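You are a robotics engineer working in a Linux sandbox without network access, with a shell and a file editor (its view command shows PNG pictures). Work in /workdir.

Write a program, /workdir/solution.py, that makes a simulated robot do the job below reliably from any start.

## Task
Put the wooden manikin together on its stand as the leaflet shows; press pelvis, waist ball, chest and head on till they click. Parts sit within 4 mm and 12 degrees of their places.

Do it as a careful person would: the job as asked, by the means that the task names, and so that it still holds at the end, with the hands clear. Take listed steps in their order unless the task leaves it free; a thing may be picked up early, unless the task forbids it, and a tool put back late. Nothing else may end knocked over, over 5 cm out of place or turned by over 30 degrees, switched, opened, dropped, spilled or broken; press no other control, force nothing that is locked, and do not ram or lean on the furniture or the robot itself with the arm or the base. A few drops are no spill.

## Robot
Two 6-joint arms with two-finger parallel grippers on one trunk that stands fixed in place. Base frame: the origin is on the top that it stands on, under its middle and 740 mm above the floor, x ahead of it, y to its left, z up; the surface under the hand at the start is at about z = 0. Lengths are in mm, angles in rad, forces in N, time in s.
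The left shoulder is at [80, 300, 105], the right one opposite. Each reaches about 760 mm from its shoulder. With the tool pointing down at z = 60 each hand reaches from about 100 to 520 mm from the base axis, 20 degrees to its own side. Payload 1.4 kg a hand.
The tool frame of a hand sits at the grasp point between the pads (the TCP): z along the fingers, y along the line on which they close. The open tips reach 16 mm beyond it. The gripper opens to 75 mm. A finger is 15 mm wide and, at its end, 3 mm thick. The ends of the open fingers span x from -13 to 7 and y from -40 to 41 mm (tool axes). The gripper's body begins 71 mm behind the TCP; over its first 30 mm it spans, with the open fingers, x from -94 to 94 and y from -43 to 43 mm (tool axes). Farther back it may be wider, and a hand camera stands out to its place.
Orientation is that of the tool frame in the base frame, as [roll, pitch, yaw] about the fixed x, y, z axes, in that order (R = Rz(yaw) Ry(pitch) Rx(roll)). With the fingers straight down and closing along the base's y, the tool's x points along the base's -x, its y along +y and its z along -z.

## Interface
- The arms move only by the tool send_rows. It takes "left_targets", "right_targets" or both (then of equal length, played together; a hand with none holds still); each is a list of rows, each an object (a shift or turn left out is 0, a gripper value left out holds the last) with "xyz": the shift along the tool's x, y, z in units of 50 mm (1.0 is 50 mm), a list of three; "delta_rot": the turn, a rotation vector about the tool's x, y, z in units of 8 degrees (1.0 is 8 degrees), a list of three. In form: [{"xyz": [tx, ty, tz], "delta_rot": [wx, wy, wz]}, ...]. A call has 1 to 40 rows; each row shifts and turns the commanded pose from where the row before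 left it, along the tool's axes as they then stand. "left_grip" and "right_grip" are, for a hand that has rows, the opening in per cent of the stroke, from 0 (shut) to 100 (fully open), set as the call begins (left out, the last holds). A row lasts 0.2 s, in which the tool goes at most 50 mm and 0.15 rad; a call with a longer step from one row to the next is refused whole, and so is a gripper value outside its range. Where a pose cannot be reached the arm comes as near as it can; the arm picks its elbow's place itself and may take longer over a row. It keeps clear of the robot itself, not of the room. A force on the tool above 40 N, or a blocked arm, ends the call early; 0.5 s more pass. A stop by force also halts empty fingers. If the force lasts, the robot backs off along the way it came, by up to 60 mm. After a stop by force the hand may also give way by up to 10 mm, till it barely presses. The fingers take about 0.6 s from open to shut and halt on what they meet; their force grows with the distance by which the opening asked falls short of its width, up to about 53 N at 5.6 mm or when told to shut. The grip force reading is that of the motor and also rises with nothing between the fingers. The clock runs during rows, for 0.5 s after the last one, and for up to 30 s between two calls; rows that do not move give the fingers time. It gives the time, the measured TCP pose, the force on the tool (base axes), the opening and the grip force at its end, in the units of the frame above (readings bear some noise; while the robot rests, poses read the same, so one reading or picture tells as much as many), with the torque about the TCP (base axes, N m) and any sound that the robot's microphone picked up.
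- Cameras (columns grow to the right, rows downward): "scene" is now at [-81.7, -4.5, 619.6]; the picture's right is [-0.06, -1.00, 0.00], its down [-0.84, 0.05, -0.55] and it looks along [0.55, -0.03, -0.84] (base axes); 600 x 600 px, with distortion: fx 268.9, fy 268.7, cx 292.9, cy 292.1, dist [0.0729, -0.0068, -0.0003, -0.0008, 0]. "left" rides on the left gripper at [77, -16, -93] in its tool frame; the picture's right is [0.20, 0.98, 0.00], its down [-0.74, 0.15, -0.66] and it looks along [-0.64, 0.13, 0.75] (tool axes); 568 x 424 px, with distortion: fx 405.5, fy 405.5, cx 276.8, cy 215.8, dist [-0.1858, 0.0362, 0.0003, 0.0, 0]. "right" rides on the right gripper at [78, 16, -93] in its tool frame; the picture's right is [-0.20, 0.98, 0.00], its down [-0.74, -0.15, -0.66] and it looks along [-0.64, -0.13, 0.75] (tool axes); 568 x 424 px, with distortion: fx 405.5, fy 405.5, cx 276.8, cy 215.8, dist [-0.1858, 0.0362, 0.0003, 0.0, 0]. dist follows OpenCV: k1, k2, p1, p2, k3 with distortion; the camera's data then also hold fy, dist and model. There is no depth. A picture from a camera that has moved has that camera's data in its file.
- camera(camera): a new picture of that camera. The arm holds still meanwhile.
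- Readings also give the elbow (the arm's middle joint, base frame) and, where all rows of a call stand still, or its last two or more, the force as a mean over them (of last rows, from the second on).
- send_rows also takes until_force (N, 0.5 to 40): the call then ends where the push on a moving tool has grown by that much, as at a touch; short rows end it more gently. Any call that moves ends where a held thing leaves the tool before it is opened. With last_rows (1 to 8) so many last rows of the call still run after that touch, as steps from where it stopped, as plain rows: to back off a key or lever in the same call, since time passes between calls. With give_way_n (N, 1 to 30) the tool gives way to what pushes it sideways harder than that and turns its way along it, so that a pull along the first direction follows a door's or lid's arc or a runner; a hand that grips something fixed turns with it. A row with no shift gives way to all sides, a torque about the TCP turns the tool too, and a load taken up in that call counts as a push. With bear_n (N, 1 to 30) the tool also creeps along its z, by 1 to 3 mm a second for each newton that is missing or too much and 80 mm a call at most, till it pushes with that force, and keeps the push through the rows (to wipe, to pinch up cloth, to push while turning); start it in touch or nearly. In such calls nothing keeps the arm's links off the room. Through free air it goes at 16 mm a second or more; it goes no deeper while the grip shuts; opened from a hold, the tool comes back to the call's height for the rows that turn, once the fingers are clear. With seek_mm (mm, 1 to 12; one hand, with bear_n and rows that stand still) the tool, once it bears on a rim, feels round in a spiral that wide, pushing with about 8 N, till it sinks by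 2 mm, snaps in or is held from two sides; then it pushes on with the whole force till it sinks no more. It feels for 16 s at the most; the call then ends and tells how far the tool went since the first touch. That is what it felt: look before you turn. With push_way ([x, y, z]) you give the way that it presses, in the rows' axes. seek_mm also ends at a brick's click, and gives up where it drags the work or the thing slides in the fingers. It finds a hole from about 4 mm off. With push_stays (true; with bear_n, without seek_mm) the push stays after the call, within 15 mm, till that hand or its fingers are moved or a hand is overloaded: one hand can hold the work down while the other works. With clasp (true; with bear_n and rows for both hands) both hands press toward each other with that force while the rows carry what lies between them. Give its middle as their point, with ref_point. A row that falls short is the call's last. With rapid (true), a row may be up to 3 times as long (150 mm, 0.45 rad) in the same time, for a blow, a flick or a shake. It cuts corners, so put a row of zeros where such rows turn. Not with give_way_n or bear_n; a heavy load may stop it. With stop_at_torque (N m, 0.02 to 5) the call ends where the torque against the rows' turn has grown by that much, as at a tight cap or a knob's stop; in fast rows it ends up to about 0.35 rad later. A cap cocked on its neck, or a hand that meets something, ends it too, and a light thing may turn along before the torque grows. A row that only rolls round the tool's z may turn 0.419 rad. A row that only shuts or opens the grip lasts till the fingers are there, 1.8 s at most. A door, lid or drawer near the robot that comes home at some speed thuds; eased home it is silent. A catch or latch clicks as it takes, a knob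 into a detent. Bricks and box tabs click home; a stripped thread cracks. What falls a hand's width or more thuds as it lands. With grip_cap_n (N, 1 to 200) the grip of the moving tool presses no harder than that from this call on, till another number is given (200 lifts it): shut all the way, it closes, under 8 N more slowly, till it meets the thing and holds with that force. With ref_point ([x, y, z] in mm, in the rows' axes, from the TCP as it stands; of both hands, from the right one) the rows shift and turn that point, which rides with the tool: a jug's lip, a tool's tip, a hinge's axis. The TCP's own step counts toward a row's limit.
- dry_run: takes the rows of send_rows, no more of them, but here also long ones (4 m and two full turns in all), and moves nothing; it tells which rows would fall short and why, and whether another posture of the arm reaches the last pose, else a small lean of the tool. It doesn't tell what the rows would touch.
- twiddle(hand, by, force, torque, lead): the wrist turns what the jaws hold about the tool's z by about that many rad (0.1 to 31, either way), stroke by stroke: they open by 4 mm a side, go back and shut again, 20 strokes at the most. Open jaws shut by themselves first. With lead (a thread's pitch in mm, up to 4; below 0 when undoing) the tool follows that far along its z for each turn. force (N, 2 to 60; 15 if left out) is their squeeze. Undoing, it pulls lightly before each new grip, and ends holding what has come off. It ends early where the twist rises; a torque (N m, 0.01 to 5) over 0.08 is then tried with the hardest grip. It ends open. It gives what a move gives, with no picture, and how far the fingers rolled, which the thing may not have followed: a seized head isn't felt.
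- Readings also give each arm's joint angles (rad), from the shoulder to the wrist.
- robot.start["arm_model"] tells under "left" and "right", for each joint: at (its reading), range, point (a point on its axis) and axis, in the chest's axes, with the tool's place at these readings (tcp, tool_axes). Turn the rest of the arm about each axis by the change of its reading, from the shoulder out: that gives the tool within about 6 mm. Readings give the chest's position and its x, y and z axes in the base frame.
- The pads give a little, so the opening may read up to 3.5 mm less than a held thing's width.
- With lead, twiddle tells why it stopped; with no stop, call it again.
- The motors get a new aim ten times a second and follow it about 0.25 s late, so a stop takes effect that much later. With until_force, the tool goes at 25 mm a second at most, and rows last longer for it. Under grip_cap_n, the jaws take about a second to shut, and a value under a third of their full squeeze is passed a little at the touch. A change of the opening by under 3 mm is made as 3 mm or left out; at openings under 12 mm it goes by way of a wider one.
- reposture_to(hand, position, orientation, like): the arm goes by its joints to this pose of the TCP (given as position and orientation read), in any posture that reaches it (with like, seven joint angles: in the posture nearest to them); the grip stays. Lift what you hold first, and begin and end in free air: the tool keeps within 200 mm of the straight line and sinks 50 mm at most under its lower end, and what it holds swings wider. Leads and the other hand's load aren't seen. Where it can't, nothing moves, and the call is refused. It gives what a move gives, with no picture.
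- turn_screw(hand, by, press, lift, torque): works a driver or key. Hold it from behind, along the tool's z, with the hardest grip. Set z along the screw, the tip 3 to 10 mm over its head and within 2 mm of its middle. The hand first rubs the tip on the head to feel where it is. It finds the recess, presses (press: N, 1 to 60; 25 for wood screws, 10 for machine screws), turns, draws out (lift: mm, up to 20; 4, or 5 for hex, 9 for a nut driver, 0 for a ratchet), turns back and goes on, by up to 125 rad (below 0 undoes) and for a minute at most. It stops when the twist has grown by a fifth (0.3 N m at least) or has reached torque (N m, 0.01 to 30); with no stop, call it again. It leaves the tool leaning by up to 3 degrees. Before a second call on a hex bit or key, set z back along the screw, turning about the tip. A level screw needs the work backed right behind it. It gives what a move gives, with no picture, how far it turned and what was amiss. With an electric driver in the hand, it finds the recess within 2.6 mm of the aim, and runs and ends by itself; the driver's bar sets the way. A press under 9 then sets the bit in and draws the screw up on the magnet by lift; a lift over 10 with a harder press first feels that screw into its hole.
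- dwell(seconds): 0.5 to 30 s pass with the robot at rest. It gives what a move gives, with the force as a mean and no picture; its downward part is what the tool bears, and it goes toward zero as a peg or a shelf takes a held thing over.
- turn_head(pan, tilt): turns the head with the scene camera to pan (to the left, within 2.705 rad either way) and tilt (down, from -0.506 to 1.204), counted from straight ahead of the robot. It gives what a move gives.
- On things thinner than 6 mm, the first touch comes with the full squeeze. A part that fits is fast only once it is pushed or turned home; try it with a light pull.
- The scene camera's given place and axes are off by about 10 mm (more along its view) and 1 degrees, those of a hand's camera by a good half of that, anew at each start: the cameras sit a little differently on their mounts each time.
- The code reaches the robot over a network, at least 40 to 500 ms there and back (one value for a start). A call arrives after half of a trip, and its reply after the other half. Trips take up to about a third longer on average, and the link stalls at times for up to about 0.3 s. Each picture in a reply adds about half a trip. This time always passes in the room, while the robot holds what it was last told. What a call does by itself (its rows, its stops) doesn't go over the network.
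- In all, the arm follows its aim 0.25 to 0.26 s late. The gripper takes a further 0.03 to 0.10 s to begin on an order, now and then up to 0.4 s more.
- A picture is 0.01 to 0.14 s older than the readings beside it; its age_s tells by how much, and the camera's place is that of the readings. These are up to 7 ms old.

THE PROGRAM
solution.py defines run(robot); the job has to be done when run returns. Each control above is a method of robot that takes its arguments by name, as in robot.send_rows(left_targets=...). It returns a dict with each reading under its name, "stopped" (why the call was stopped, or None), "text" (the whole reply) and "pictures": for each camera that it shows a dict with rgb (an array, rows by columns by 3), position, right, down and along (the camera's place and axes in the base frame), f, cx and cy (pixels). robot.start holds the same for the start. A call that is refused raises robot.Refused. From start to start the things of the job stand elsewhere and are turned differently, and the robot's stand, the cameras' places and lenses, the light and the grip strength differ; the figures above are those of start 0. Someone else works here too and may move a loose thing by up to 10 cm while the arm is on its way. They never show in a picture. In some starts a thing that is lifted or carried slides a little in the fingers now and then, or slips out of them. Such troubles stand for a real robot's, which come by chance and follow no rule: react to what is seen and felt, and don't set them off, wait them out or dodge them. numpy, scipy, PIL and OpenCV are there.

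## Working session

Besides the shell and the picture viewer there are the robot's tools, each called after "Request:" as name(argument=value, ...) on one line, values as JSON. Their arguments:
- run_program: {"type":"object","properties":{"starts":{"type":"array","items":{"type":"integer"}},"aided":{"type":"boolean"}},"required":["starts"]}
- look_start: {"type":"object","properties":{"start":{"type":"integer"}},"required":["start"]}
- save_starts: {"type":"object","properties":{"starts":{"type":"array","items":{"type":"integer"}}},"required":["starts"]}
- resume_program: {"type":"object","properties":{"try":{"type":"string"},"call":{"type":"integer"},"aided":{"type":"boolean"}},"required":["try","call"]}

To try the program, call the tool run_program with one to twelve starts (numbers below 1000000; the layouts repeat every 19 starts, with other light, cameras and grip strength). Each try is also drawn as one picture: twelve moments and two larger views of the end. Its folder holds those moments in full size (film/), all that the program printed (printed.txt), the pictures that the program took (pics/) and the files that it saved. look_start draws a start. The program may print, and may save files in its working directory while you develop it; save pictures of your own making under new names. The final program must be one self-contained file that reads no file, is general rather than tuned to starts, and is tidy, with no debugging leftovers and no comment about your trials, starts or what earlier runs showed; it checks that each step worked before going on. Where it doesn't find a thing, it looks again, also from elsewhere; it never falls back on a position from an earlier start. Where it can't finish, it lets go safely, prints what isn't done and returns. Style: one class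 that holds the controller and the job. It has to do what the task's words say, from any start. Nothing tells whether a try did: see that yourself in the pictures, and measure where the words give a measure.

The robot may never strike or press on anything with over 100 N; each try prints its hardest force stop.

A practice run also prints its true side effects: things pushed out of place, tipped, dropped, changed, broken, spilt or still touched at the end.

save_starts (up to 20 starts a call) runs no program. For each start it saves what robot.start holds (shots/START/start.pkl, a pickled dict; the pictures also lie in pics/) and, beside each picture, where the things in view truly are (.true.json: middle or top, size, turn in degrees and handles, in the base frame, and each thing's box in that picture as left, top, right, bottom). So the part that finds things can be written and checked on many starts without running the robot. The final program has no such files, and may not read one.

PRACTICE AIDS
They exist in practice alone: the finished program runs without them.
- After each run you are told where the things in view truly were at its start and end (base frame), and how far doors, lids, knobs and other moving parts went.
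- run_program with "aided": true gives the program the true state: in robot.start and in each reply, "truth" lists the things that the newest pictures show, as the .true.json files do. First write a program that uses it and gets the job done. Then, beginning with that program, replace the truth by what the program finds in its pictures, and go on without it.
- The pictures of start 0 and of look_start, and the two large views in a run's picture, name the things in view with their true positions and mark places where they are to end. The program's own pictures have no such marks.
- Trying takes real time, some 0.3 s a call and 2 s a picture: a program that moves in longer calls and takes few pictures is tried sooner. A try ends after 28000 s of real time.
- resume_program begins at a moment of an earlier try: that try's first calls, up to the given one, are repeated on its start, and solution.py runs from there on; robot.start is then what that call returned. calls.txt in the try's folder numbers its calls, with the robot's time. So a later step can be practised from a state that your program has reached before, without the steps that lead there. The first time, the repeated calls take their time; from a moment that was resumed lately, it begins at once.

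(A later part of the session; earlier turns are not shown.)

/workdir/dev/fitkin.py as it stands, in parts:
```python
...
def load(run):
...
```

```bash
cd /workdir; ls; ls dev dev/src runs; cat dev/src/00_head.py dev/src/10_arm.py
```

```text
dev
pics
runs
shots
solution.py
start0
tmp
dev:
__pycache__
calib.py
carve.py
cdrv.py
chk.py
coarse.py
core0.py
design.py
dims.py
drv.py
fake.py
fitkin.py
fitkin2.py
fitkin3.py
kin.py
meas.py
sfm.py
sheet.py
src
tip.py

dev/src:
00_head.py
10_arm.py

runs:
002_start3
003_start0
004_start0
005_start0
005_start6
006_start0
007_start0
008_start0
009_start0
"""Puts the wooden drawing manikin together on its stand.

Lengths are in mm, angles in rad. A pose is a 4 x 4 matrix. A part's own frame has its origin in the
middle of its underside and its z along its length.
"""
from itertools import combinations, product
from types import SimpleNamespace as Record

import cv2
import numpy as np
from scipy import ndimage, sparse
from scipy.spatial import ConvexHull
from scipy.spatial.transform import Rotation

HANDS = ("left", "right")
SIDE = {"left": 1.0, "right": -1.0}
OTHER = {"left": "right", "right": "left"}
UP = np.array([0.0, 0.0, 1.0])


# ---------------------------------------------------------------- poses

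def turn(vector):
    """The rotation matrix of a rotation vector, or of each of several."""
    return Rotation.from_rotvec(np.asarray(vector, float)).as_matrix()


def turn_vector(matrix):
    return Rotation.from_matrix(matrix).as_rotvec()


def about(axis, angle):
    """The rotation matrix about axis 0, 1 or 2, for an angle or an array of angles."""
    angle = np.asarray(angle, float)
    i, j = (axis + 1) % 3, (axis + 2) % 3
    matrix = np.zeros(angle.shape + (3, 3))
    matrix[..., axis, axis] = 1
    matrix[..., i, i] = matrix[..., j, j] = np.cos(angle)
    matrix[..., j, i] = np.sin(angle)
    matrix[..., i, j] = -np.sin(angle)
    return matrix


def make_pose(rotation=np.eye(3), position=(0, 0, 0)):
    rotation, position = np.asarray(rotation, float), np.asarray(position, float)
    pose = np.zeros(np.broadcast_shapes(rotation.shape[:-2], position.shape[:-1]) + (4, 4))
    pose[..., :3, :3], pose[..., :3, 3], pose[..., 3, 3] = rotation, position, 1
    return pose


def shift(vector):
    return make_pose(position=vector)


def inverse(pose):
    back = np.swapaxes(pose[..., :3, :3], -1, -2)
    return make_pose(back, -(back @ pose[..., :3, 3:])[..., 0])


def carry(pose, points):
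    """Points given in a pose's frame, in the frame that the pose is given in."""
    return np.asarray(points, float) @ pose[:3, :3].T + pose[:3, 3]


def nudge(pose, step):
    """The pose shifted by step[:3] and turned about its own origin by step[3:], both in the base axes."""
    return make_pose(turn(step[3:]) @ pose[:3, :3], pose[:3, 3] + step[:3])


def deviation(pose, reference):
    """The nudge that takes the reference to the pose."""
    return np.r_[pose[:3, 3] - reference[:3, 3], turn_vector(pose[:3, :3] @ reference[:3, :3].T)]


def unit(vector):
    vector = np.asarray(vector, float)
    return vector / np.maximum(np.linalg.norm(vector, axis=-1, keepdims=True), 1e-12)


def cross_matrix(vector):
    return np.cross(np.eye(3), np.asarray(vector, float)[..., None, :])


def angle_between(a, b):
    return np.arccos(np.clip(np.sum(unit(a) * unit(b), -1), -1, 1))


def hand_rotation(yaw, pitch, roll=0.0):
    """Fingers down, rolled about themselves, swung forward by pitch and then headed by yaw."""
    return about(2, yaw) @ about(1, np.pi - np.asarray(pitch, float)) @ about(2, roll)


# ---------------------------------------------------------------- the arm

SHOULDER, UPPER_ARM, FOREARM, FOREARM_BEND, WRIST = 20.0, 264.0, 252.25, 0.2401, 74.0
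TCP_OFFSET = np.array([44.0, 0.0, 166.2])
JOINT_LOW = np.array([-2.583, -1.536, 0.45, -1.536, 0.035, -2.059])
JOINT_HIGH = np.array([3.019, 2.059, 3.054, 1.536, 3.107, 2.059])
JOINT_SAG = np.radians([0, 0.04, 0.14, 0.1, 0.7, 0])              # per N m of load
JOINT_PLAY = np.radians([0.115, 0.01, 0, 0, 0.055, 0.02])
LINK_MASSES = ((1, 1.47, (0, 0, 132)), (2, 0.98, (-30, 0, 122)), (3, 0.47, (0, 0, 37)),
               (4, 0.4, (0, 0, 10)), (5, 0.7, (-34, 0, -96)))

# An arm's errors: its camera's shift and turn on the mount, the joints' zeros and its foot's shift.
ERROR_SPREAD = np.r_[4, 4, 8, [0.012] * 3, [0.03] * 6, [7] * 3]
ERROR_COUNT = len(ERROR_SPREAD)


def arm_foot(hand):
    return np.array([60.0, 300.0 * SIDE[hand], 105.0])


def link_poses(hand, joints):
    """The poses of the six links; the last is the tool's."""
    q, side = np.moveaxis(np.asarray(joints, float), -1, 0), SIDE[hand]
    steps = ((about(2, -side * q[0]), arm_foot(hand)),
             (about(1, q[1]), (SHOULDER, 0, 0)),
             (about(1, q[2]), (0, 0, UPPER_ARM)),
             (about(1, q[3]), (-FOREARM * np.sin(FOREARM_BEND), 0, FOREARM * np.cos(FOREARM_BEND))),
             (about(0, -side * (q[4] - np.pi / 2)), (0, 0, WRIST)),
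             (about(2, -side * q[5]), (0, 0, 0)))
    poses = [np.eye(4)]
    for rotation, position in steps:
        poses.append(poses[-1] @ make_pose(rotation, position))
    return poses[1:-1] + [poses[-1] @ shift(TCP_OFFSET)]


def joint_axes(hand, links):
    """Each joint's direction and a point on it."""
    side = SIDE[hand]
    ways = [links[i][..., :3, axis] * sign
            for i, (axis, sign) in enumerate(((2, -side), (1, 1), (1, 1), (1, 1), (0, -side), (2, -side)))]
    return np.stack(ways, -2), np.stack([links[i][..., :3, 3] for i in (0, 1, 2, 3, 4, 4)], -2)


def solve_joints(hand, pose):
    """The joint angles that give a tool pose; nan where it is too far."""
    rotation, side = pose[..., :3, :3], SIDE[hand]
    wrist = pose[..., :3, 3] - rotation @ TCP_OFFSET - arm_foot(hand)
    heading = np.arctan2(wrist[..., 1], wrist[..., 0])
    local = about(2, -heading) @ rotation
    pitch = (np.arctan2(local[..., 0, 2], local[..., 2, 2]) + 0.8) % (2 * np.pi) - 0.8
    swing = np.arcsin(np.clip(-local[..., 1, 2], -1, 1))
    out = np.hypot(wrist[..., 0], wrist[..., 1]) - SHOULDER - WRIST * np.sin(pitch)
    up = wrist[..., 2] - WRIST * np.cos(pitch)
    cosine = (out ** 2 + up ** 2 - UPPER_ARM ** 2 - FOREARM ** 2) / (2 * UPPER_ARM * FOREARM)
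    bend = np.arccos(np.where(np.abs(cosine) <= 1, cosine, np.nan))
    lean = np.arctan2(out, up) - np.arctan2(FOREARM * np.sin(bend), UPPER_ARM + FOREARM * np.cos(bend))
    rest = about(0, -swing) @ about(1, -pitch) @ local
    roll = np.arctan2(rest[..., 1, 0], rest[..., 0, 0])
    elbow = bend + FOREARM_BEND
    return np.stack([-side * heading, lean, elbow, pitch - lean - elbow, np.pi / 2 - side * swing, -side * roll], -1)


def joint_room(joints):
    """How far the joint nearest to its end is from it; negative where the pose is out of reach."""
    return np.nan_to_num(np.minimum(joints - JOINT_LOW, JOINT_HIGH - joints).min(-1), nan=-1.0)


def sag(hand, joints):
    """How far the joints give under the arm's own weight."""
    links = link_poses(hand, joints)
    ways, points = joint_axes(hand, links)
    torque = 0.0
    for link, mass, middle in LINK_MASSES:
        lever = (links[link] @ np.r_[middle, 1])[..., None, :3] - points
        torque = torque + (np.cross(lever, UP * -9.81e-3 * mass) * ways).sum(-1) * (np.arange(6) <= link)
    return JOINT_SAG * torque


def true_links(hand, joints, play, errors):
    """Where the links truly are at these joint readings."""
    angles = joints + errors[6:12] + sag(hand, joints) - JOINT_PLAY * play
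    return [shift(errors[12:]) @ link for link in link_poses(hand, angles)]


def true_camera(hand, joints, play, errors, mount):
    """Where the hand's camera truly is, and how that changes with each of the arm's errors."""
    links = true_links(hand, joints, play, errors)
    pose = links[-1] @ mount @ make_pose(turn(errors[3:6]), errors[:3])
    ways, points = joint_axes(hand, links)
    change = np.zeros((6, ERROR_COUNT))
    change[:3, :3] = change[3:, 3:6] = pose[:3, :3]
    change[:, 6:12] = np.r_[np.cross(ways, pose[:3, 3] - points).T, ways.T]
    change[:3, 12:] = np.eye(3)
    return pose, change
```

```bash
cd /workdir; cat dev/src/core0.py 2>/dev/null || cat dev/core0.py; cat dev/drv.py; cat dev/sfm.py; cat dev/calib.py
```

```text
import pickle
for f in ['00_head','10_arm']: exec(open(f'/workdir/dev/src/{f}.py').read())
SURVEY={'left': [[13, -34, 106, 80, 106, -76], [52, 18, 74, 75, 131, -106], [64, 21, 63, 80, 120, -55], [42, 33, 40, 70, 108, 10], [45, 6, 77, 68, 49, 56], [38, 4, 87, 78, 36, 65], [36, -6, 88, 63, 48, 86], [51, 7, 86, 46, 31, 75], [25, -30, 109, 80, 76, 103], [11, -9, 85, 80, 31, 80], [-12, -4, 88, 78, 34, 89], [23, -1, 123, -29, 41, 82]], 'right': [[4, -22, 116, 77, 32, 63], [-3, -31, 107, 65, 30, 92], [-4, -31, 107, 75, 62, 75], [43, -18, 91, 78, 88, 104], [44, 5, 89, 62, 50, 87], [19, 16, 77, 61, 39, 101], [37, -7, 124, -19, 115, 82], [53, 5, 77, 80, 110, -58], [34, 23, 52, 76, 95, -46], [-4, -18, 105, 65, 102, -105], [11, -27, 107, 80, 103, -106], [5, -40, 119, 80, 117, -100], [42, -2, 118, -6, 142, -78]]}
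PARK=[-25,-35,115,45,90,0]
if __name__=='__main__':
    HP=np.array([[x,y,z] for x,z in[(6,16),(-96,-52),(9,-88),(-96,-112),(102,-108),(85,-128),(-115,-190),(-10,-190)] for y in(-45,45)],float)
    from kin import Arm
    for h in HANDS:
        qs=np.radians([PARK]+SURVEY[h]+[PARK]); print(link_poses(h,qs[0])[-1][:3,3], np.abs(link_poses(h,qs[3])[-1]-Arm(h).fk(qs[3])).max(),np.abs(solve_joints(h,link_poses(h,qs)[-1])-qs).max())
        from calib import grav,SAG
        print(sag(h,qs[3])-SAG*grav(Arm(h),qs[3]))
        for a,b in zip(qs[:-1],qs[1:]):
            P=np.concatenate([carry(M,HP) for M in link_poses(h,np.linspace(a,b,30))[-1]]); print(P.min(0).round(),P.max(0).round())
import numpy as np, time, pickle, cv2
from kin import *
np.set_printoptions(precision=2,suppress=True,linewidth=200)
def pose(r,h):
    return T(Rot.from_euler('xyz',r[h+'_orientation']).as_matrix(),r[h+'_position'])
def camT(p): 
    R=np.array([p['right'],p['down'],p['along']]).T
    u,_,v=np.linalg.svd(R)
    return T(u@v,p['position'])
def rows_of(Ms):
    rows=[]
    for a,b in zip(Ms[:-1],Ms[1:]):
        d=inv(a)@b
        rows.append({'xyz':list(d[:3,3]/50),'delta_rot':list(Rot.from_matrix(d[:3,:3]).as_rotvec()/np.radians(8))})
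    return rows
class Drv:
    def __init__(s,robot):
        s.robot=robot; s.r=robot.start; s.arm={h:Arm(h) for h in ['left','right']}
        s.cmd={h:pose(s.r,h) for h in s.arm}
        s.log=[]; s.truth={}; s.out=open('log.txt','w'); s.dirn={h:np.zeros(6) for h in s.arm}
        s.note(s.r)
        s.tc={}
        for h in s.arm:
            if h in s.r['pictures']: s.tc[h]=inv(pose(s.r,h))@camT(s.r['pictures'][h])
    def say(s,*a): print(*a,file=s.out,flush=True)
    def note(s,r):
        if 'truth' in r: s.truth=r['truth']
    def send(s,**k):
        q0={h:s.q(h) for h in s.arm}
        s.r=s.robot.send_rows(**k); s.note(s.r)
        for h in s.arm: s.dirn[h]=np.clip(s.dirn[h]+(s.q(h)-q0[h])/0.003,-1,1)
        return s.r
    def pose(s,h): return pose(s.r,h)
    def q(s,h): return q6(s.r[h+'_joint angles'])
    def jmove(s,h,M,v=30,w=0.12,start=None,**k):
        A=s.arm[h]; M0=s.cmd[h] if start is None else start; q0=A.ik(M0); q1=A.ik(M)
        assert A.margin(M)>0,(q1,M)
        for n in range(1,200):
            Ms=[M0]+[A.fk(q0+(q1-q0)*(i+1)/n) for i in range(n)]
            rows=rows_of(Ms)
            if max(np.linalg.norm(r['xyz']) for r in rows)*50<v and max(np.linalg.norm(r['delta_rot']) for r in rows)*np.radians(8)<w: break
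        for i in range(0,len(rows),40): s.send(**{h+'_targets':rows[i:i+40]},**k)
        s.cmd[h]=M; s.rep(h,'jmove')
    def lmove(s,h,M,v=20,w=0.1,hold=0,**k):
        M0=s.cmd[h]; d=Rot.from_matrix(M0[:3,:3].T@M[:3,:3]).as_rotvec()
        n=int(max(1,np.ceil(np.linalg.norm(M[:3,3]-M0[:3,3])/v),np.ceil(np.linalg.norm(d)/w)))
        Ms=[T(M0[:3,:3]@rv(d*i/n),M0[:3,3]+(M[:3,3]-M0[:3,3])*i/n) for i in range(n+1)]
        rows=rows_of(Ms)+[{}]*hold
        for i in range(0,len(rows),40): s.send(**{h+'_targets':rows[i:i+40]},**k)
        s.cmd[h]=M; s.rep(h,'lmove')
    def grip(s,h,g,n=4,**k):
        s.send(**{h+'_targets':[{}]*n,h+'_grip':g},**k); s.rep(h,'grip')
    def rep(s,h,tag):
        M=s.pose(h); C=s.cmd[h]
        extra=[l for l in s.r['text'].split('\n') if not any(l.startswith(a) for a in ['left_','right_','t:','chest','head pan','left joints','right joints','truth'])]
        s.say(f"{tag} {h} t={s.r['t']} cmd",C[:3,3],'err',M[:3,3]-C[:3,3],np.degrees(Rot.from_matrix(M[:3,:3]@C[:3,:3].T).as_rotvec()),'F',s.r[h+'_force'],'gap',s.r[h+'_finger_gap'],s.r[h+'_grip_force'],s.r['stopped'] or '',extra or '')
    def pic(s,c,tag=''):
        r=s.robot.camera(camera=c); s.note(r); p=r['pictures'][c]
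        s.log.append(dict(p,cam=c,tag=tag,r={k:v for k,v in s.r.items() if k not in('pictures','truth','arm_model')},truth=r.get('truth'),dirn={h:s.dirn[h].copy() for h in s.arm},cmd={h:s.cmd[h].copy() for h in s.cmd}))
        return p
    def save(s): pickle.dump(s.log,open('log.pkl','wb'))
    def view(s,h,target,R,dist,px=(0,0)):
        d=s.tc[h][:3,:3]@np.array([px[0],px[1],1.]); d/=np.linalg.norm(d)
        return T(R,np.array(target)-R@(s.tc[h][:3,3]+d*dist))
    def az(s,h,p):
        b=s.arm[h].base; return np.degrees(np.arctan2(p[1]-b[1],p[0]-b[0]))
import sys,pickle,cv2,numpy as np,itertools
from drv import *
from scipy.optimize import least_squares
from scipy.sparse import lil_matrix
def K(p): return np.array([[p['f'],0,p['cx']],[0,p['fy'],p['cy']],[0,0,1]])
def undist(p,uv):
    return cv2.undistortPointsIter(np.array(uv,float).reshape(-1,1,2),K(p),np.array(p['dist'],float),None,None,(3,30,1e-9)).reshape(-1,2)
def tracks(run):
    L=[p for p in pickle.load(open(run+'/log.pkl','rb')) if p['cam']!='scene']
    sift=cv2.SIFT_create(nfeatures=1500,contrastThreshold=0.012)
    masks={}
    for h in ['left','right']:
        g=np.percentile([p['rgb'].max(2) for p in L if p['cam']==h],85,axis=0)
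        masks[h]=cv2.erode((g>125).astype(np.uint8),np.ones((15,15)))
        cv2.imwrite(f'/workdir/tmp/mask_{h}.png',masks[h]*255)
    F=[]
    for p in L:
        g=cv2.cvtColor(p['rgb'],cv2.COLOR_RGB2GRAY)
        k,d=sift.detectAndCompute(g,masks[p['cam']])
        ok=[i for i,a in enumerate(k) if a.size<12]
        d=d[ok];d=np.sqrt(d/d.sum(1,keepdims=True))
        F.append((undist(p,[np.array(k[i].pt)-0.25 for i in ok]),d))
    par={}
    def find(a):
        while par.setdefault(a,a)!=a: a=par[a]
        return a
    for i,j in itertools.combinations(range(len(L)),2):
        if L[i]['along']@L[j]['along']<0.75: continue
        S=F[i][1]@F[j][1].T; b=S.argmax(1); s2=np.partition(S,-2,axis=1)[:,-2]; s1=S.max(1)
        ok=(np.sqrt(2-2*np.minimum(s1,1))<0.7*np.sqrt(2-2*np.minimum(s2,1)))&(S.argmax(0)[b]==np.arange(len(b)))
        a=np.nonzero(ok)[0]; b=b[a]
        if len(a)<15: continue
        E,m=cv2.findEssentialMat(F[i][0][a],F[j][0][b],np.eye(3),cv2.RANSAC,0.999,1/400)
        if m is None or m.sum()<15: continue
        for x,y in zip(a[m.ravel()>0],b[m.ravel()>0]): par[find((i,x))]=find((j,y))
    G={}
    for a in list(par): G.setdefault(find(a),[]).append(a)
    obs=[];n=0
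    for g in G.values():
        if len(g)<4 or len({a for a,_ in g})<len(g): continue
        obs+=[(i,n,*F[i][0][x]) for i,x in g]; n+=1
    return L,np.array(obs)
def skew(v):
    S=np.zeros(v.shape[:-1]+(3,3)); S[...,0,1]=-v[...,2];S[...,0,2]=v[...,1];S[...,1,0]=v[...,2];S[...,1,2]=-v[...,0];S[...,2,0]=-v[...,1];S[...,2,1]=v[...,0]; return S
def triang(C,ci,pi,xy):
    d=np.einsum('nij,nj->ni',C[ci,:3,:3],np.c_[xy,np.ones(len(xy))]); d/=np.linalg.norm(d,axis=1,keepdims=True)
    A=np.eye(3)-d[:,:,None]*d[:,None,:]; H=np.zeros((pi.max()+1,3,3));b=np.zeros((pi.max()+1,3))
    np.add.at(H,pi,A); np.add.at(b,pi,np.einsum('nij,nj->ni',A,C[ci,:3,3]))
    return np.linalg.solve(H+1e-6*np.eye(3),b[...,None])[...,0]
def ba(C,obs,sched,sp=30,sr=0.3):
    import scipy.sparse as S
    C=C.copy();C0=C.copy(); ci=obs[:,0].astype(int);pi=obs[:,1].astype(int);xy=obs[:,2:]
    X=triang(C,ci,pi,xy); nc=len(C);nx=len(X)
    for c in sched:
        R=C[ci,:3,:3]; D=X[pi]-C[ci,:3,3]; P=np.einsum('nji,nj->ni',R,D); bad=P[:,2]<50; P[bad,2]=50
        e=(P[:,:2]/P[:,2:]-xy)*400; w=1/(1+(e**2).sum(1)/c**2); w[bad]=0
        J=np.zeros((len(P),2,3));J[:,0,0]=J[:,1,1]=1/P[:,2];J[:,:,2]=-P[:,:2]/P[:,2:]**2;J*=400
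        Jx=J@R.transpose(0,2,1)*np.sqrt(w)[:,None,None]; Jc=np.concatenate([-Jx,Jx@skew(D)],2); r=(e*np.sqrt(w)[:,None]).ravel()
        rows=np.arange(2*len(P)).reshape(-1,2,1)
        A=S.csr_matrix((Jc.ravel(),(np.broadcast_to(rows,Jc.shape).ravel(),np.broadcast_to(ci[:,None,None]*6+np.arange(6),Jc.shape).ravel())),shape=(len(r),6*nc))
        B=S.csr_matrix((Jx.ravel(),(np.broadcast_to(rows,Jx.shape).ravel(),np.broadcast_to(pi[:,None,None]*3+np.arange(3),Jx.shape).ravel())),shape=(len(r),3*nx))
        V=np.zeros((nx,3,3));np.add.at(V,pi,Jx.transpose(0,2,1)@Jx); Vi=S.bsr_matrix((np.linalg.inv(V+1e-4*np.eye(3)),np.arange(nx),np.arange(nx+1))).tocsr()
        W=A.T@B; pw=np.tile([1/sp**2]*3+[1/sr**2]*3,nc)
        dev=np.c_[C[:,:3,3]-C0[:,:3,3],Rot.from_matrix(C[:,:3,:3]@C0[:,:3,:3].transpose(0,2,1)).as_rotvec()].ravel()
        H=(A.T@A-W@Vi@W.T).toarray()+np.diag(pw); g=A.T@r-W@(Vi@(B.T@r))+pw*dev
        dc=-np.linalg.solve(H,g); dx=-Vi@(B.T@r+W.T@dc); dc=dc.reshape(-1,6)
        C[:,:3,3]+=dc[:,:3]; C[:,:3,:3]=Rot.from_rotvec(dc[:,3:]).as_matrix()@C[:,:3,:3]; X+=dx.reshape(-1,3)
    print('median err',np.median(np.linalg.norm(e,axis=1)),(w>0.5).mean())
    return C,X,np.linalg.norm(e,axis=1),np.linalg.inv(H)*0.3**2
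if __name__=='__main__':
    run=sys.argv[1]
    L,obs=tracks(run); print(len(obs),obs[:,1].max(),np.bincount(obs[:,0].astype(int)))
    C0=np.array([camT(p) for p in L])
    C,X,e,cov=ba(C0,obs,[50]*4+[20]*3+[8]*3+[3]*4+[1]*6+[0.6]*6)
    pickle.dump((obs,C,X,e,cov),open(run+'/sfm.pkl','wb'))
    for i in range(0,len(L),4): print(L[i]['cam'],(e[obs[:,0]==i]<1).sum(),C[i,:3,3]-C0[i,:3,3],np.degrees(Rot.from_matrix(C[i,:3,:3]@C0[i,:3,:3].T).as_rotvec()))
import pickle,sys
from fitkin import *
import scipy.sparse as S
SAG=np.radians([0,0.04,0.13,0.1,0.7,0]); PLAY=np.radians([0.115,0.01,0,0,0.055,0.02])
def trueq(A,q,dirn,y): return q+y[6:]+SAG*grav(A,q)-PLAY*dirn
def se6(y): return T(rv(y[3:6]),y[:3])
def calibrate(L,obs,tc,dirn,sched=[60]*3+[20]*2+[8]*2+[3]*2+[1]*4+[0.6]*4):
    th=np.zeros((2,12)); n=len(L)
    side=[int(p['cam']=='right') for p in L]
    qs=[arms[p['cam']].ik(camT(p)@inv(tc[p['cam']])) for p in L]
    C=np.array([camT(p) for p in L]); ci=obs[:,0].astype(int);pi=obs[:,1].astype(int);xy=obs[:,2:]
    X=triang(C,ci,pi,xy); nx=len(X)
    pw=np.tile([1/4**2,1/4**2,1/8**2]+[1/0.015**2]*3+[1/0.03**2]*6,2)
    cw=np.tile([1/0.25**2]*3+[1/0.0008**2]*3,n)
    for c in sched:
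        R=C[ci,:3,:3]; D=X[pi]-C[ci,:3,3]; P=np.einsum('nji,nj->ni',R,D); bad=P[:,2]<50; P[bad,2]=50
        e=(P[:,:2]/P[:,2:]-xy)*400; w=1/(1+(e**2).sum(1)/c**2)/max(0.35,c/3)**2; w[bad]=0
        J=np.zeros((len(P),2,3));J[:,0,0]=J[:,1,1]=1/P[:,2];J[:,:,2]=-P[:,:2]/P[:,2:]**2;J*=400
        Jx=J@R.transpose(0,2,1)*np.sqrt(w)[:,None,None]; Jc=np.concatenate([-Jx,Jx@skew(D)],2); r=(e*np.sqrt(w)[:,None]).ravel()
        rows=np.arange(2*len(P)).reshape(-1,2,1)
        A=S.csr_matrix((Jc.ravel(),(np.broadcast_to(rows,Jc.shape).ravel(),np.broadcast_to(ci[:,None,None]*6+np.arange(6),Jc.shape).ravel())),shape=(len(r),6*n))
        B=S.csr_matrix((Jx.ravel(),(np.broadcast_to(rows,Jx.shape).ravel(),np.broadcast_to(pi[:,None,None]*3+np.arange(3),Jx.shape).ravel())),shape=(len(r),3*nx))
        V=np.zeros((nx,3,3));np.add.at(V,pi,Jx.transpose(0,2,1)@Jx); Vi=S.bsr_matrix((np.linalg.inv(V+1e-6*np.eye(3)),np.arange(nx),np.arange(nx+1))).tocsr()
        W=A.T@B
        H=np.zeros((6*n+24,6*n+24)); g=np.zeros(6*n+24)
        H[:6*n,:6*n]=(A.T@A-W@Vi@W.T).toarray(); g[:6*n]=A.T@r-W@(Vi@(B.T@r))
        Jk=np.c_[np.eye(6*n),np.zeros((6*n,24))]; dev=[]
        for i,p in enumerate(L):
            a=arms[p['cam']]; y=th[side[i]]; q=trueq(a,qs[i],dirn[i],y); F,ax,pt=axes(a,q)
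            M=T(*F[-1])@tc[p['cam']]@se6(y)
            dev+=[*C[i,:3,3]-M[:3,3],*Rot.from_matrix(C[i,:3,:3]@M[:3,:3].T).as_rotvec()]
            k=6*n+12*side[i]
            Jk[6*i:6*i+3,k:k+3]=-M[:3,:3]; Jk[6*i+3:6*i+6,k+3:k+6]=-M[:3,:3]
            Jk[6*i:6*i+6,k+6:k+12]=-np.r_[np.cross(ax,M[:3,3]-pt).T,ax.T]
        H+=Jk.T@(cw[:,None]*Jk); g+=Jk.T@(cw*dev)
        H[6*n:,6*n:]+=np.diag(pw); g[6*n:]+=pw*th.ravel()
        d=-np.linalg.solve(H,g); dc=d[:6*n]; X+=(-Vi@(B.T@r+W.T@dc)).reshape(-1,3); dc=dc.reshape(-1,6); th+=d[6*n:].reshape(2,12)
        C[:,:3,3]+=dc[:,:3]; C[:,:3,:3]=Rot.from_rotvec(dc[:,3:]).as_matrix()@C[:,:3,:3]
    return th,C,X,np.linalg.norm(e,axis=1),np.linalg.inv(H)[6*n:,6*n:]
if __name__=='__main__':
  for run in sys.argv[1:]:
    L=[p for p in pickle.load(open(run+'/log.pkl','rb')) if p['cam']!='scene']
    obs=pickle.load(open(run+'/sfm.pkl','rb'))[0]
    tc={}
    for h in arms:
        a=np.array([inv(pose(p['r'],h))@camT(p) for p in L if p['cam']==h])
        tc[h]=T(Rot.from_matrix(a[:,:3,:3]).mean().as_matrix(),a[:,:3,3].mean(0))
    dirn=[np.tanh((q6(p['r'][p['cam']+'_joint angles'])-q6(L[i-1]['r'][p['cam']+'_joint angles']))/0.01) for i,p in enumerate(L)]
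    th,C,X,e,cov=calibrate(L,obs,tc,dirn)
    sc=np.r_[1,1,1,[57.3]*9]
    print(th*sc,np.median(e)); print(np.sqrt(np.diag(cov)).reshape(2,12)*sc)
    pickle.dump(dict(th=th,tc=tc,C=C,X=X),open(run+'/cal.pkl','wb'))
    good=np.bincount(obs[:,1].astype(int),e<1)>4
    z=X[good,2]; print(np.histogram(z,np.arange(-3,13,1))[0])
    print({h:tc[h].round(5).tolist() for h in tc})
```

View /workdir/start0/pics/000_scene.png

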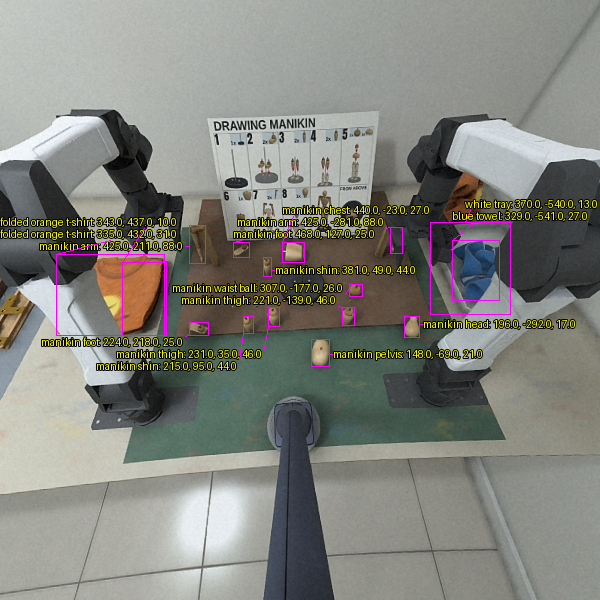

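```bash
cd /workdir; cat dev/sheet.py; ls runs/005_start0 runs/005_start0/pics | head -30; python3 - <<'E'
import pickle
L=pickle.load(open('runs/005_start0/log.pkl','rb'))
print([(i,p['cam'][0],p['tag']) for i,p in enumerate(L)])
E
cat dev/meas.py; cat shots/0/pics/*scene*.true.json | head -60
```

```text
import sys,pickle,cv2,numpy as np
run,cols,sc,pat=sys.argv[1],int(sys.argv[2]),float(sys.argv[3]),sys.argv[4]
box=[int(v) for v in sys.argv[5:9]] or [0,0,600,600]
import re
L=[(i,p) for i,p in enumerate(pickle.load(open(f'/workdir/runs/{run}/log.pkl','rb'))) if re.fullmatch(pat,p['tag'])]
ims=[]
for i,p in L:
    im=cv2.resize(p['rgb'][box[1]:box[3],box[0]:box[2],::-1],None,fx=sc,fy=sc,interpolation=cv2.INTER_CUBIC if sc>1 else cv2.INTER_AREA)
    cv2.putText(im,f"{i} {p['tag']}",(3,14),0,0.5,(0,0,255),1); ims.append(im)
H=max(i.shape[0] for i in ims);W=max(i.shape[1] for i in ims)
M=np.zeros(((len(ims)+cols-1)//cols*H,cols*W,3),np.uint8)
for k,i in enumerate(ims): M[k//cols*H:k//cols*H+i.shape[0],k%cols*W:k%cols*W+i.shape[1]]=i
cv2.imwrite('/workdir/tmp/a.png',M)
runs/005_start0:
cal.pkl
calls.txt
film
film.png
log.pkl
pics
printed.txt
sfm.pkl
solution.py

runs/005_start0/pics:
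000_left.json
000_left.png
000_right.json
000_right.png
000_scene.json
000_scene.png
006_scene.json
006_scene.png
009_left.json
009_left.png
013_left.json
013_left.png
016_left.json
016_left.png
020_left.json
020_left.png
023_left.json
023_left.png
[(0, 's', ''), (1, 'l', 'cal'), (2, 'l', 'cal'), (3, 'l', 'cal'), (4, 'l', 'cal'), (5, 'l', 'cal'), (6, 'l', 'cal'), (7, 'l', 'cal'), (8, 'l', 'cal'), (9, 'l', 'cal'), (10, 'l', 'cal'), (11, 'l', 'cal'), (12, 'l', 'cal'), (13, 'l', 'cal'), (14, 'l', 'cal'), (15, 'l', 'cal'), (16, 'l', 'cal'), (17, 'l', 'cal'), (18, 'l', 'cal'), (19, 'l', 'cal'), (20, 'l', 'cal'), (21, 'l', 'cal'), (22, 'l', 'cal'), (23, 'l', 'cal'), (24, 'l', 'cal'), (25, 'l', 'cal'), (26, 'l', 'cal'), (27, 'l', 'cal'), (28, 'l', 'cal'), (29, 'l', 'cal'), (30, 'l', 'cal'), (31, 'l', 'cal'), (32, 'l', 'cal'), (33, 'l', 'cal'), (34, 'l', 'cal'), (35, 'l', 'cal'), (36, 'l', 'cal'), (37, 'l', 'cal'), (38, 'l', 'cal'), (39, 'l', 'cal'), (40, 'l', 'cal'), (41, 'l', 'cal'), (42, 'l', 'cal'), (43, 'l', 'cal'), (44, 'l', 'cal'), (45, 'l', 'cal'), (46, 'r', 'cal'), (47, 'r', 'cal'), (48, 'r', 'cal'), (49, 'r', 'cal'), (50, 'r', 'cal'), (51, 'r', 'cal'), (52, 'r', 'cal'), (53, 'r', 'cal'), (54, 'r', 'cal'), (55, 'r', 'cal'), (56, 'r', 'cal'), (57, 'r', 'cal'), (58, 'r', 'cal'), (59, 'r', 'cal'), (60, 'r', 'cal'), (61, 'r', 'cal'), (62, 'r', 'cal'), (63, 'r', 'cal'), (64, 'r', 'cal'), (65, 'r', 'cal'), (66, 'r', 'cal'), (67, 'r', 'cal'), (68, 'r', 'cal'), (69, 'r', 'cal'), (70, 'r', 'cal'), (71, 'r', 'cal'), (72, 'r', 'cal'), (73, 'r', 'cal'), (74, 'r', 'cal'), (75, 'r', 'cal'), (76, 'r', 'cal'), (77, 'r', 'cal'), (78, 'r', 'cal'), (79, 'r', 'cal'), (80, 'r', 'cal'), (81, 'r', 'cal'), (82, 'r', 'cal'), (83, 'r', 'cal'), (84, 'r', 'cal'), (85, 'r', 'cal'), (86, 'r', 'cal'),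 (87, 'r', 'cal'), (88, 'r', 'cal'), (89, 'r', 'cal'), (90, 'r', 'cal')]
from calib import *
def loadcal(run): 
    c=pickle.load(open(f'/workdir/runs/{run}/cal.pkl','rb')); return c
def tool_true(cal,h,M,dirn):
    y=cal['th'][int(h=='right')]; return arms[h].fk(trueq(arms[h],arms[h].ik(M),dirn,y))
def cam_true(cal,p):
    h=p['cam']; return tool_true(cal,h,camT(p)@inv(cal['tc'][h]),p['dirn'][h])@cal['tc'][h]@se6(cal['th'][int(h=='right')])
def project(p,C,X):
    P=(X-C[:3,3])@C[:3,:3]; z=np.maximum(P[...,2],1); x=P[...,0]/z;y=P[...,1]/z; r=np.minimum(x*x+y*y,3); k=p['dist']
    s=1+r*(k[0]+r*k[1])
    return np.stack([p['f']*(x*s+2*k[2]*x*y+k[3]*(r+2*x*x))+p['cx'],p['fy']*(y*s+k[2]*(r+2*y*y)+2*k[3]*x*y)+p['cy']],-1)
def grid(im,ur,vr,sc,step=10):
    for u in range(int(np.ceil(ur[0]/step))*step,int(ur[1])+1,step):
        x=int((u-ur[0])*sc); o=im.copy(); cv2.line(o,(x,0),(x,im.shape[0]),(0,255,255),1); im[:]=cv2.addWeighted(o,.3,im,.7,0); cv2.putText(im,str(u),(x-8,10),0,0.33,(0,0,255),1)
    for v in range(int(np.ceil(vr[0]/step))*step,int(vr[1])+1,step):
        y=int((vr[1]-v)*sc); o=im.copy(); cv2.line(o,(0,y),(im.shape[1],y),(0,255,255),1); im[:]=cv2.addWeighted(o,.3,im,.7,0); cv2.putText(im,str(v),(0,y+4),0,0.33,(0,0,255),1)
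    return im
def ortho(p,C,o,eu,ev,ur,vr,sc,gam=1,step=10):
    u,v=np.meshgrid(np.arange(ur[0],ur[1],1/sc),np.arange(vr[1],vr[0],-1/sc))
    uv=project(p,C,np.array(o)+u[...,None]*np.array(eu)+v[...,None]*np.array(ev)).astype(np.float32)
    im=cv2.remap(p['rgb'][...,::-1].copy(),uv[...,0],uv[...,1],cv2.INTER_CUBIC)
    im=(255*(im/255)**gam).astype(np.uint8)
    return grid(im,ur,vr,sc,step)
{"time_s": 0.0, "things": [{"name": "manikin foot", "centre": [224.0, 218.0, 25.0], "size": [19.0, 44.0, 31.0], "yaw": 157.0, "tilt": 0, "foot_top_z": [9.0, 40.0], "box": [189, 322, 208, 335]}, {"name": "manikin shin", "centre": [381.0, 49.0, 44.0], "size": [21.0, 21.0, 69.0], "yaw": -43.0, "tilt": 0, "foot_top_z": [9.0, 78.0], "box": [263, 257, 271, 276]}, {"name": "manikin thigh", "centre": [231.0, 35.0, 46.0], "size": [26.0, 26.0, 73.0], "yaw": -99.0, "tilt": 0, "foot_top_z": [9.0, 82.0], "box": [268, 307, 279, 326]}, {"name": "manikin foot", "centre": [468.0, 127.0, 25.0], "size": [19.0, 44.0, 31.0], "yaw": -140.0, "tilt": 0, "foot_top_z": [9.0, 40.0], "box": [233, 242, 249, 257]}, {"name": "manikin shin", "centre": [215.0, 95.0, 44.0], "size": [21.0, 21.0, 69.0], "yaw": -165.0, "tilt": 0, "foot_top_z": [9.0, 78.0], "box": [243, 316, 253, 333]}, {"name": "manikin thigh", "centre": [221.0, -139.0, 46.0], "size": [26.0, 26.0, 73.0], "yaw": 63.0, "tilt": 0, "foot_top_z": [9.0, 82.0], "box": [342, 307, 354, 325]}, {"name": "manikin arm", "centre": [425.0, 211.0, 88.0], "size": [47.0, 19.0, 130.0], "yaw": 90.0, "tilt": 3, "foot_top_z": [22.0, 154.0], "box": [189, 225, 205, 263]}, {"name": "manikin arm", "centre": [425.0, -281.0, 88.0], "size": [47.0, 19.0, 130.0], "yaw": -90.0, "tilt": 3, "foot_top_z": [22.0, 154.0], "box": [390, 227, 402, 253]}, {"name": "manikin pelvis", "centre":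 [148.0, -69.0, 21.0], "size": [62.0, 38.0, 41.0], "yaw": -13.0, "tilt": 0, "foot_top_z": [0.0, 41.0], "box": [311, 339, 329, 366]}, {"name": "manikin waist ball", "centre": [307.0, -177.0, 26.0], "size": [30.0, 30.0, 33.0], "yaw": -152.0, "tilt": 0, "foot_top_z": [9.0, 42.0], "box": [349, 284, 362, 296]}, {"name": "manikin chest", "centre": [440.0, -23.0, 27.0], "size": [62.0, 38.0, 63.0], "yaw": 173.0, "tilt": 85, "foot_top_z": [3.0, 52.0], "box": [282, 242, 304, 262]}, {"name": "manikin head", "centre": [196.0, -292.0, 17.0], "size": [32.0, 32.0, 48.0], "yaw": -118.0, "tilt": 97, "foot_top_z": [-9.0, 42.0], "box": [404, 316, 419, 337]}, {"name": "folded orange t-shirt", "centre": [335.0, 432.0, 31.0], "size": [215.0, 244.0, 21.0], "yaw": -89.0, "tilt": 0, "foot_top_z": [21.0, 41.0], "box": [56, 254, 164, 335]}, {"name": "folded orange t-shirt", "centre": [343.0, 437.0, 10.0], "size": [215.0, 244.0, 21.0], "yaw": -91.0, "tilt": 0, "foot_top_z": [-2.0, 22.0], "box": [122, 262, 166, 335]}, {"name": "blue towel", "centre": [329.0, -541.0, 27.0], "corners": [[244.0, -633.0, 50.0], [411.0, -596.0, 11.0], [429.0, -474.0, 9.0], [271.0, -449.0, 7.0]], "top_z": 74.0, "own_corners": [[376.0, -579.0, 7.0], [429.0, -474.0, 9.0], [271.0, -449.0, 7.0], [244.0, -633.0, 50.0]], "lies_open": 0.24, "box": [452, 240, 499, 300]}, {"name": "white tray", "centre": [370.0, -540.0, 13.0], "size": [220.0, 290.0, 25.0], "yaw": -90.0, "tilt": 0, "foot_top_z": [0.0, 25.0], "box": [430, 222, 510, 314]}]}
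```

```bash
cd /workdir; rm -f tmp/a.png; python3 - <<'E'
import pickle,cv2,numpy as np
L=pickle.load(open('runs/005_start0/log.pkl','rb'))
ims=[L[i]['rgb'][...,::-1] for i in (3,14,27,50,62,80)]
cv2.imwrite('tmp/a.png',np.vstack([np.hstack(ims[:3]),np.hstack(ims[3:])]))
E
```

```text
(no output)
```

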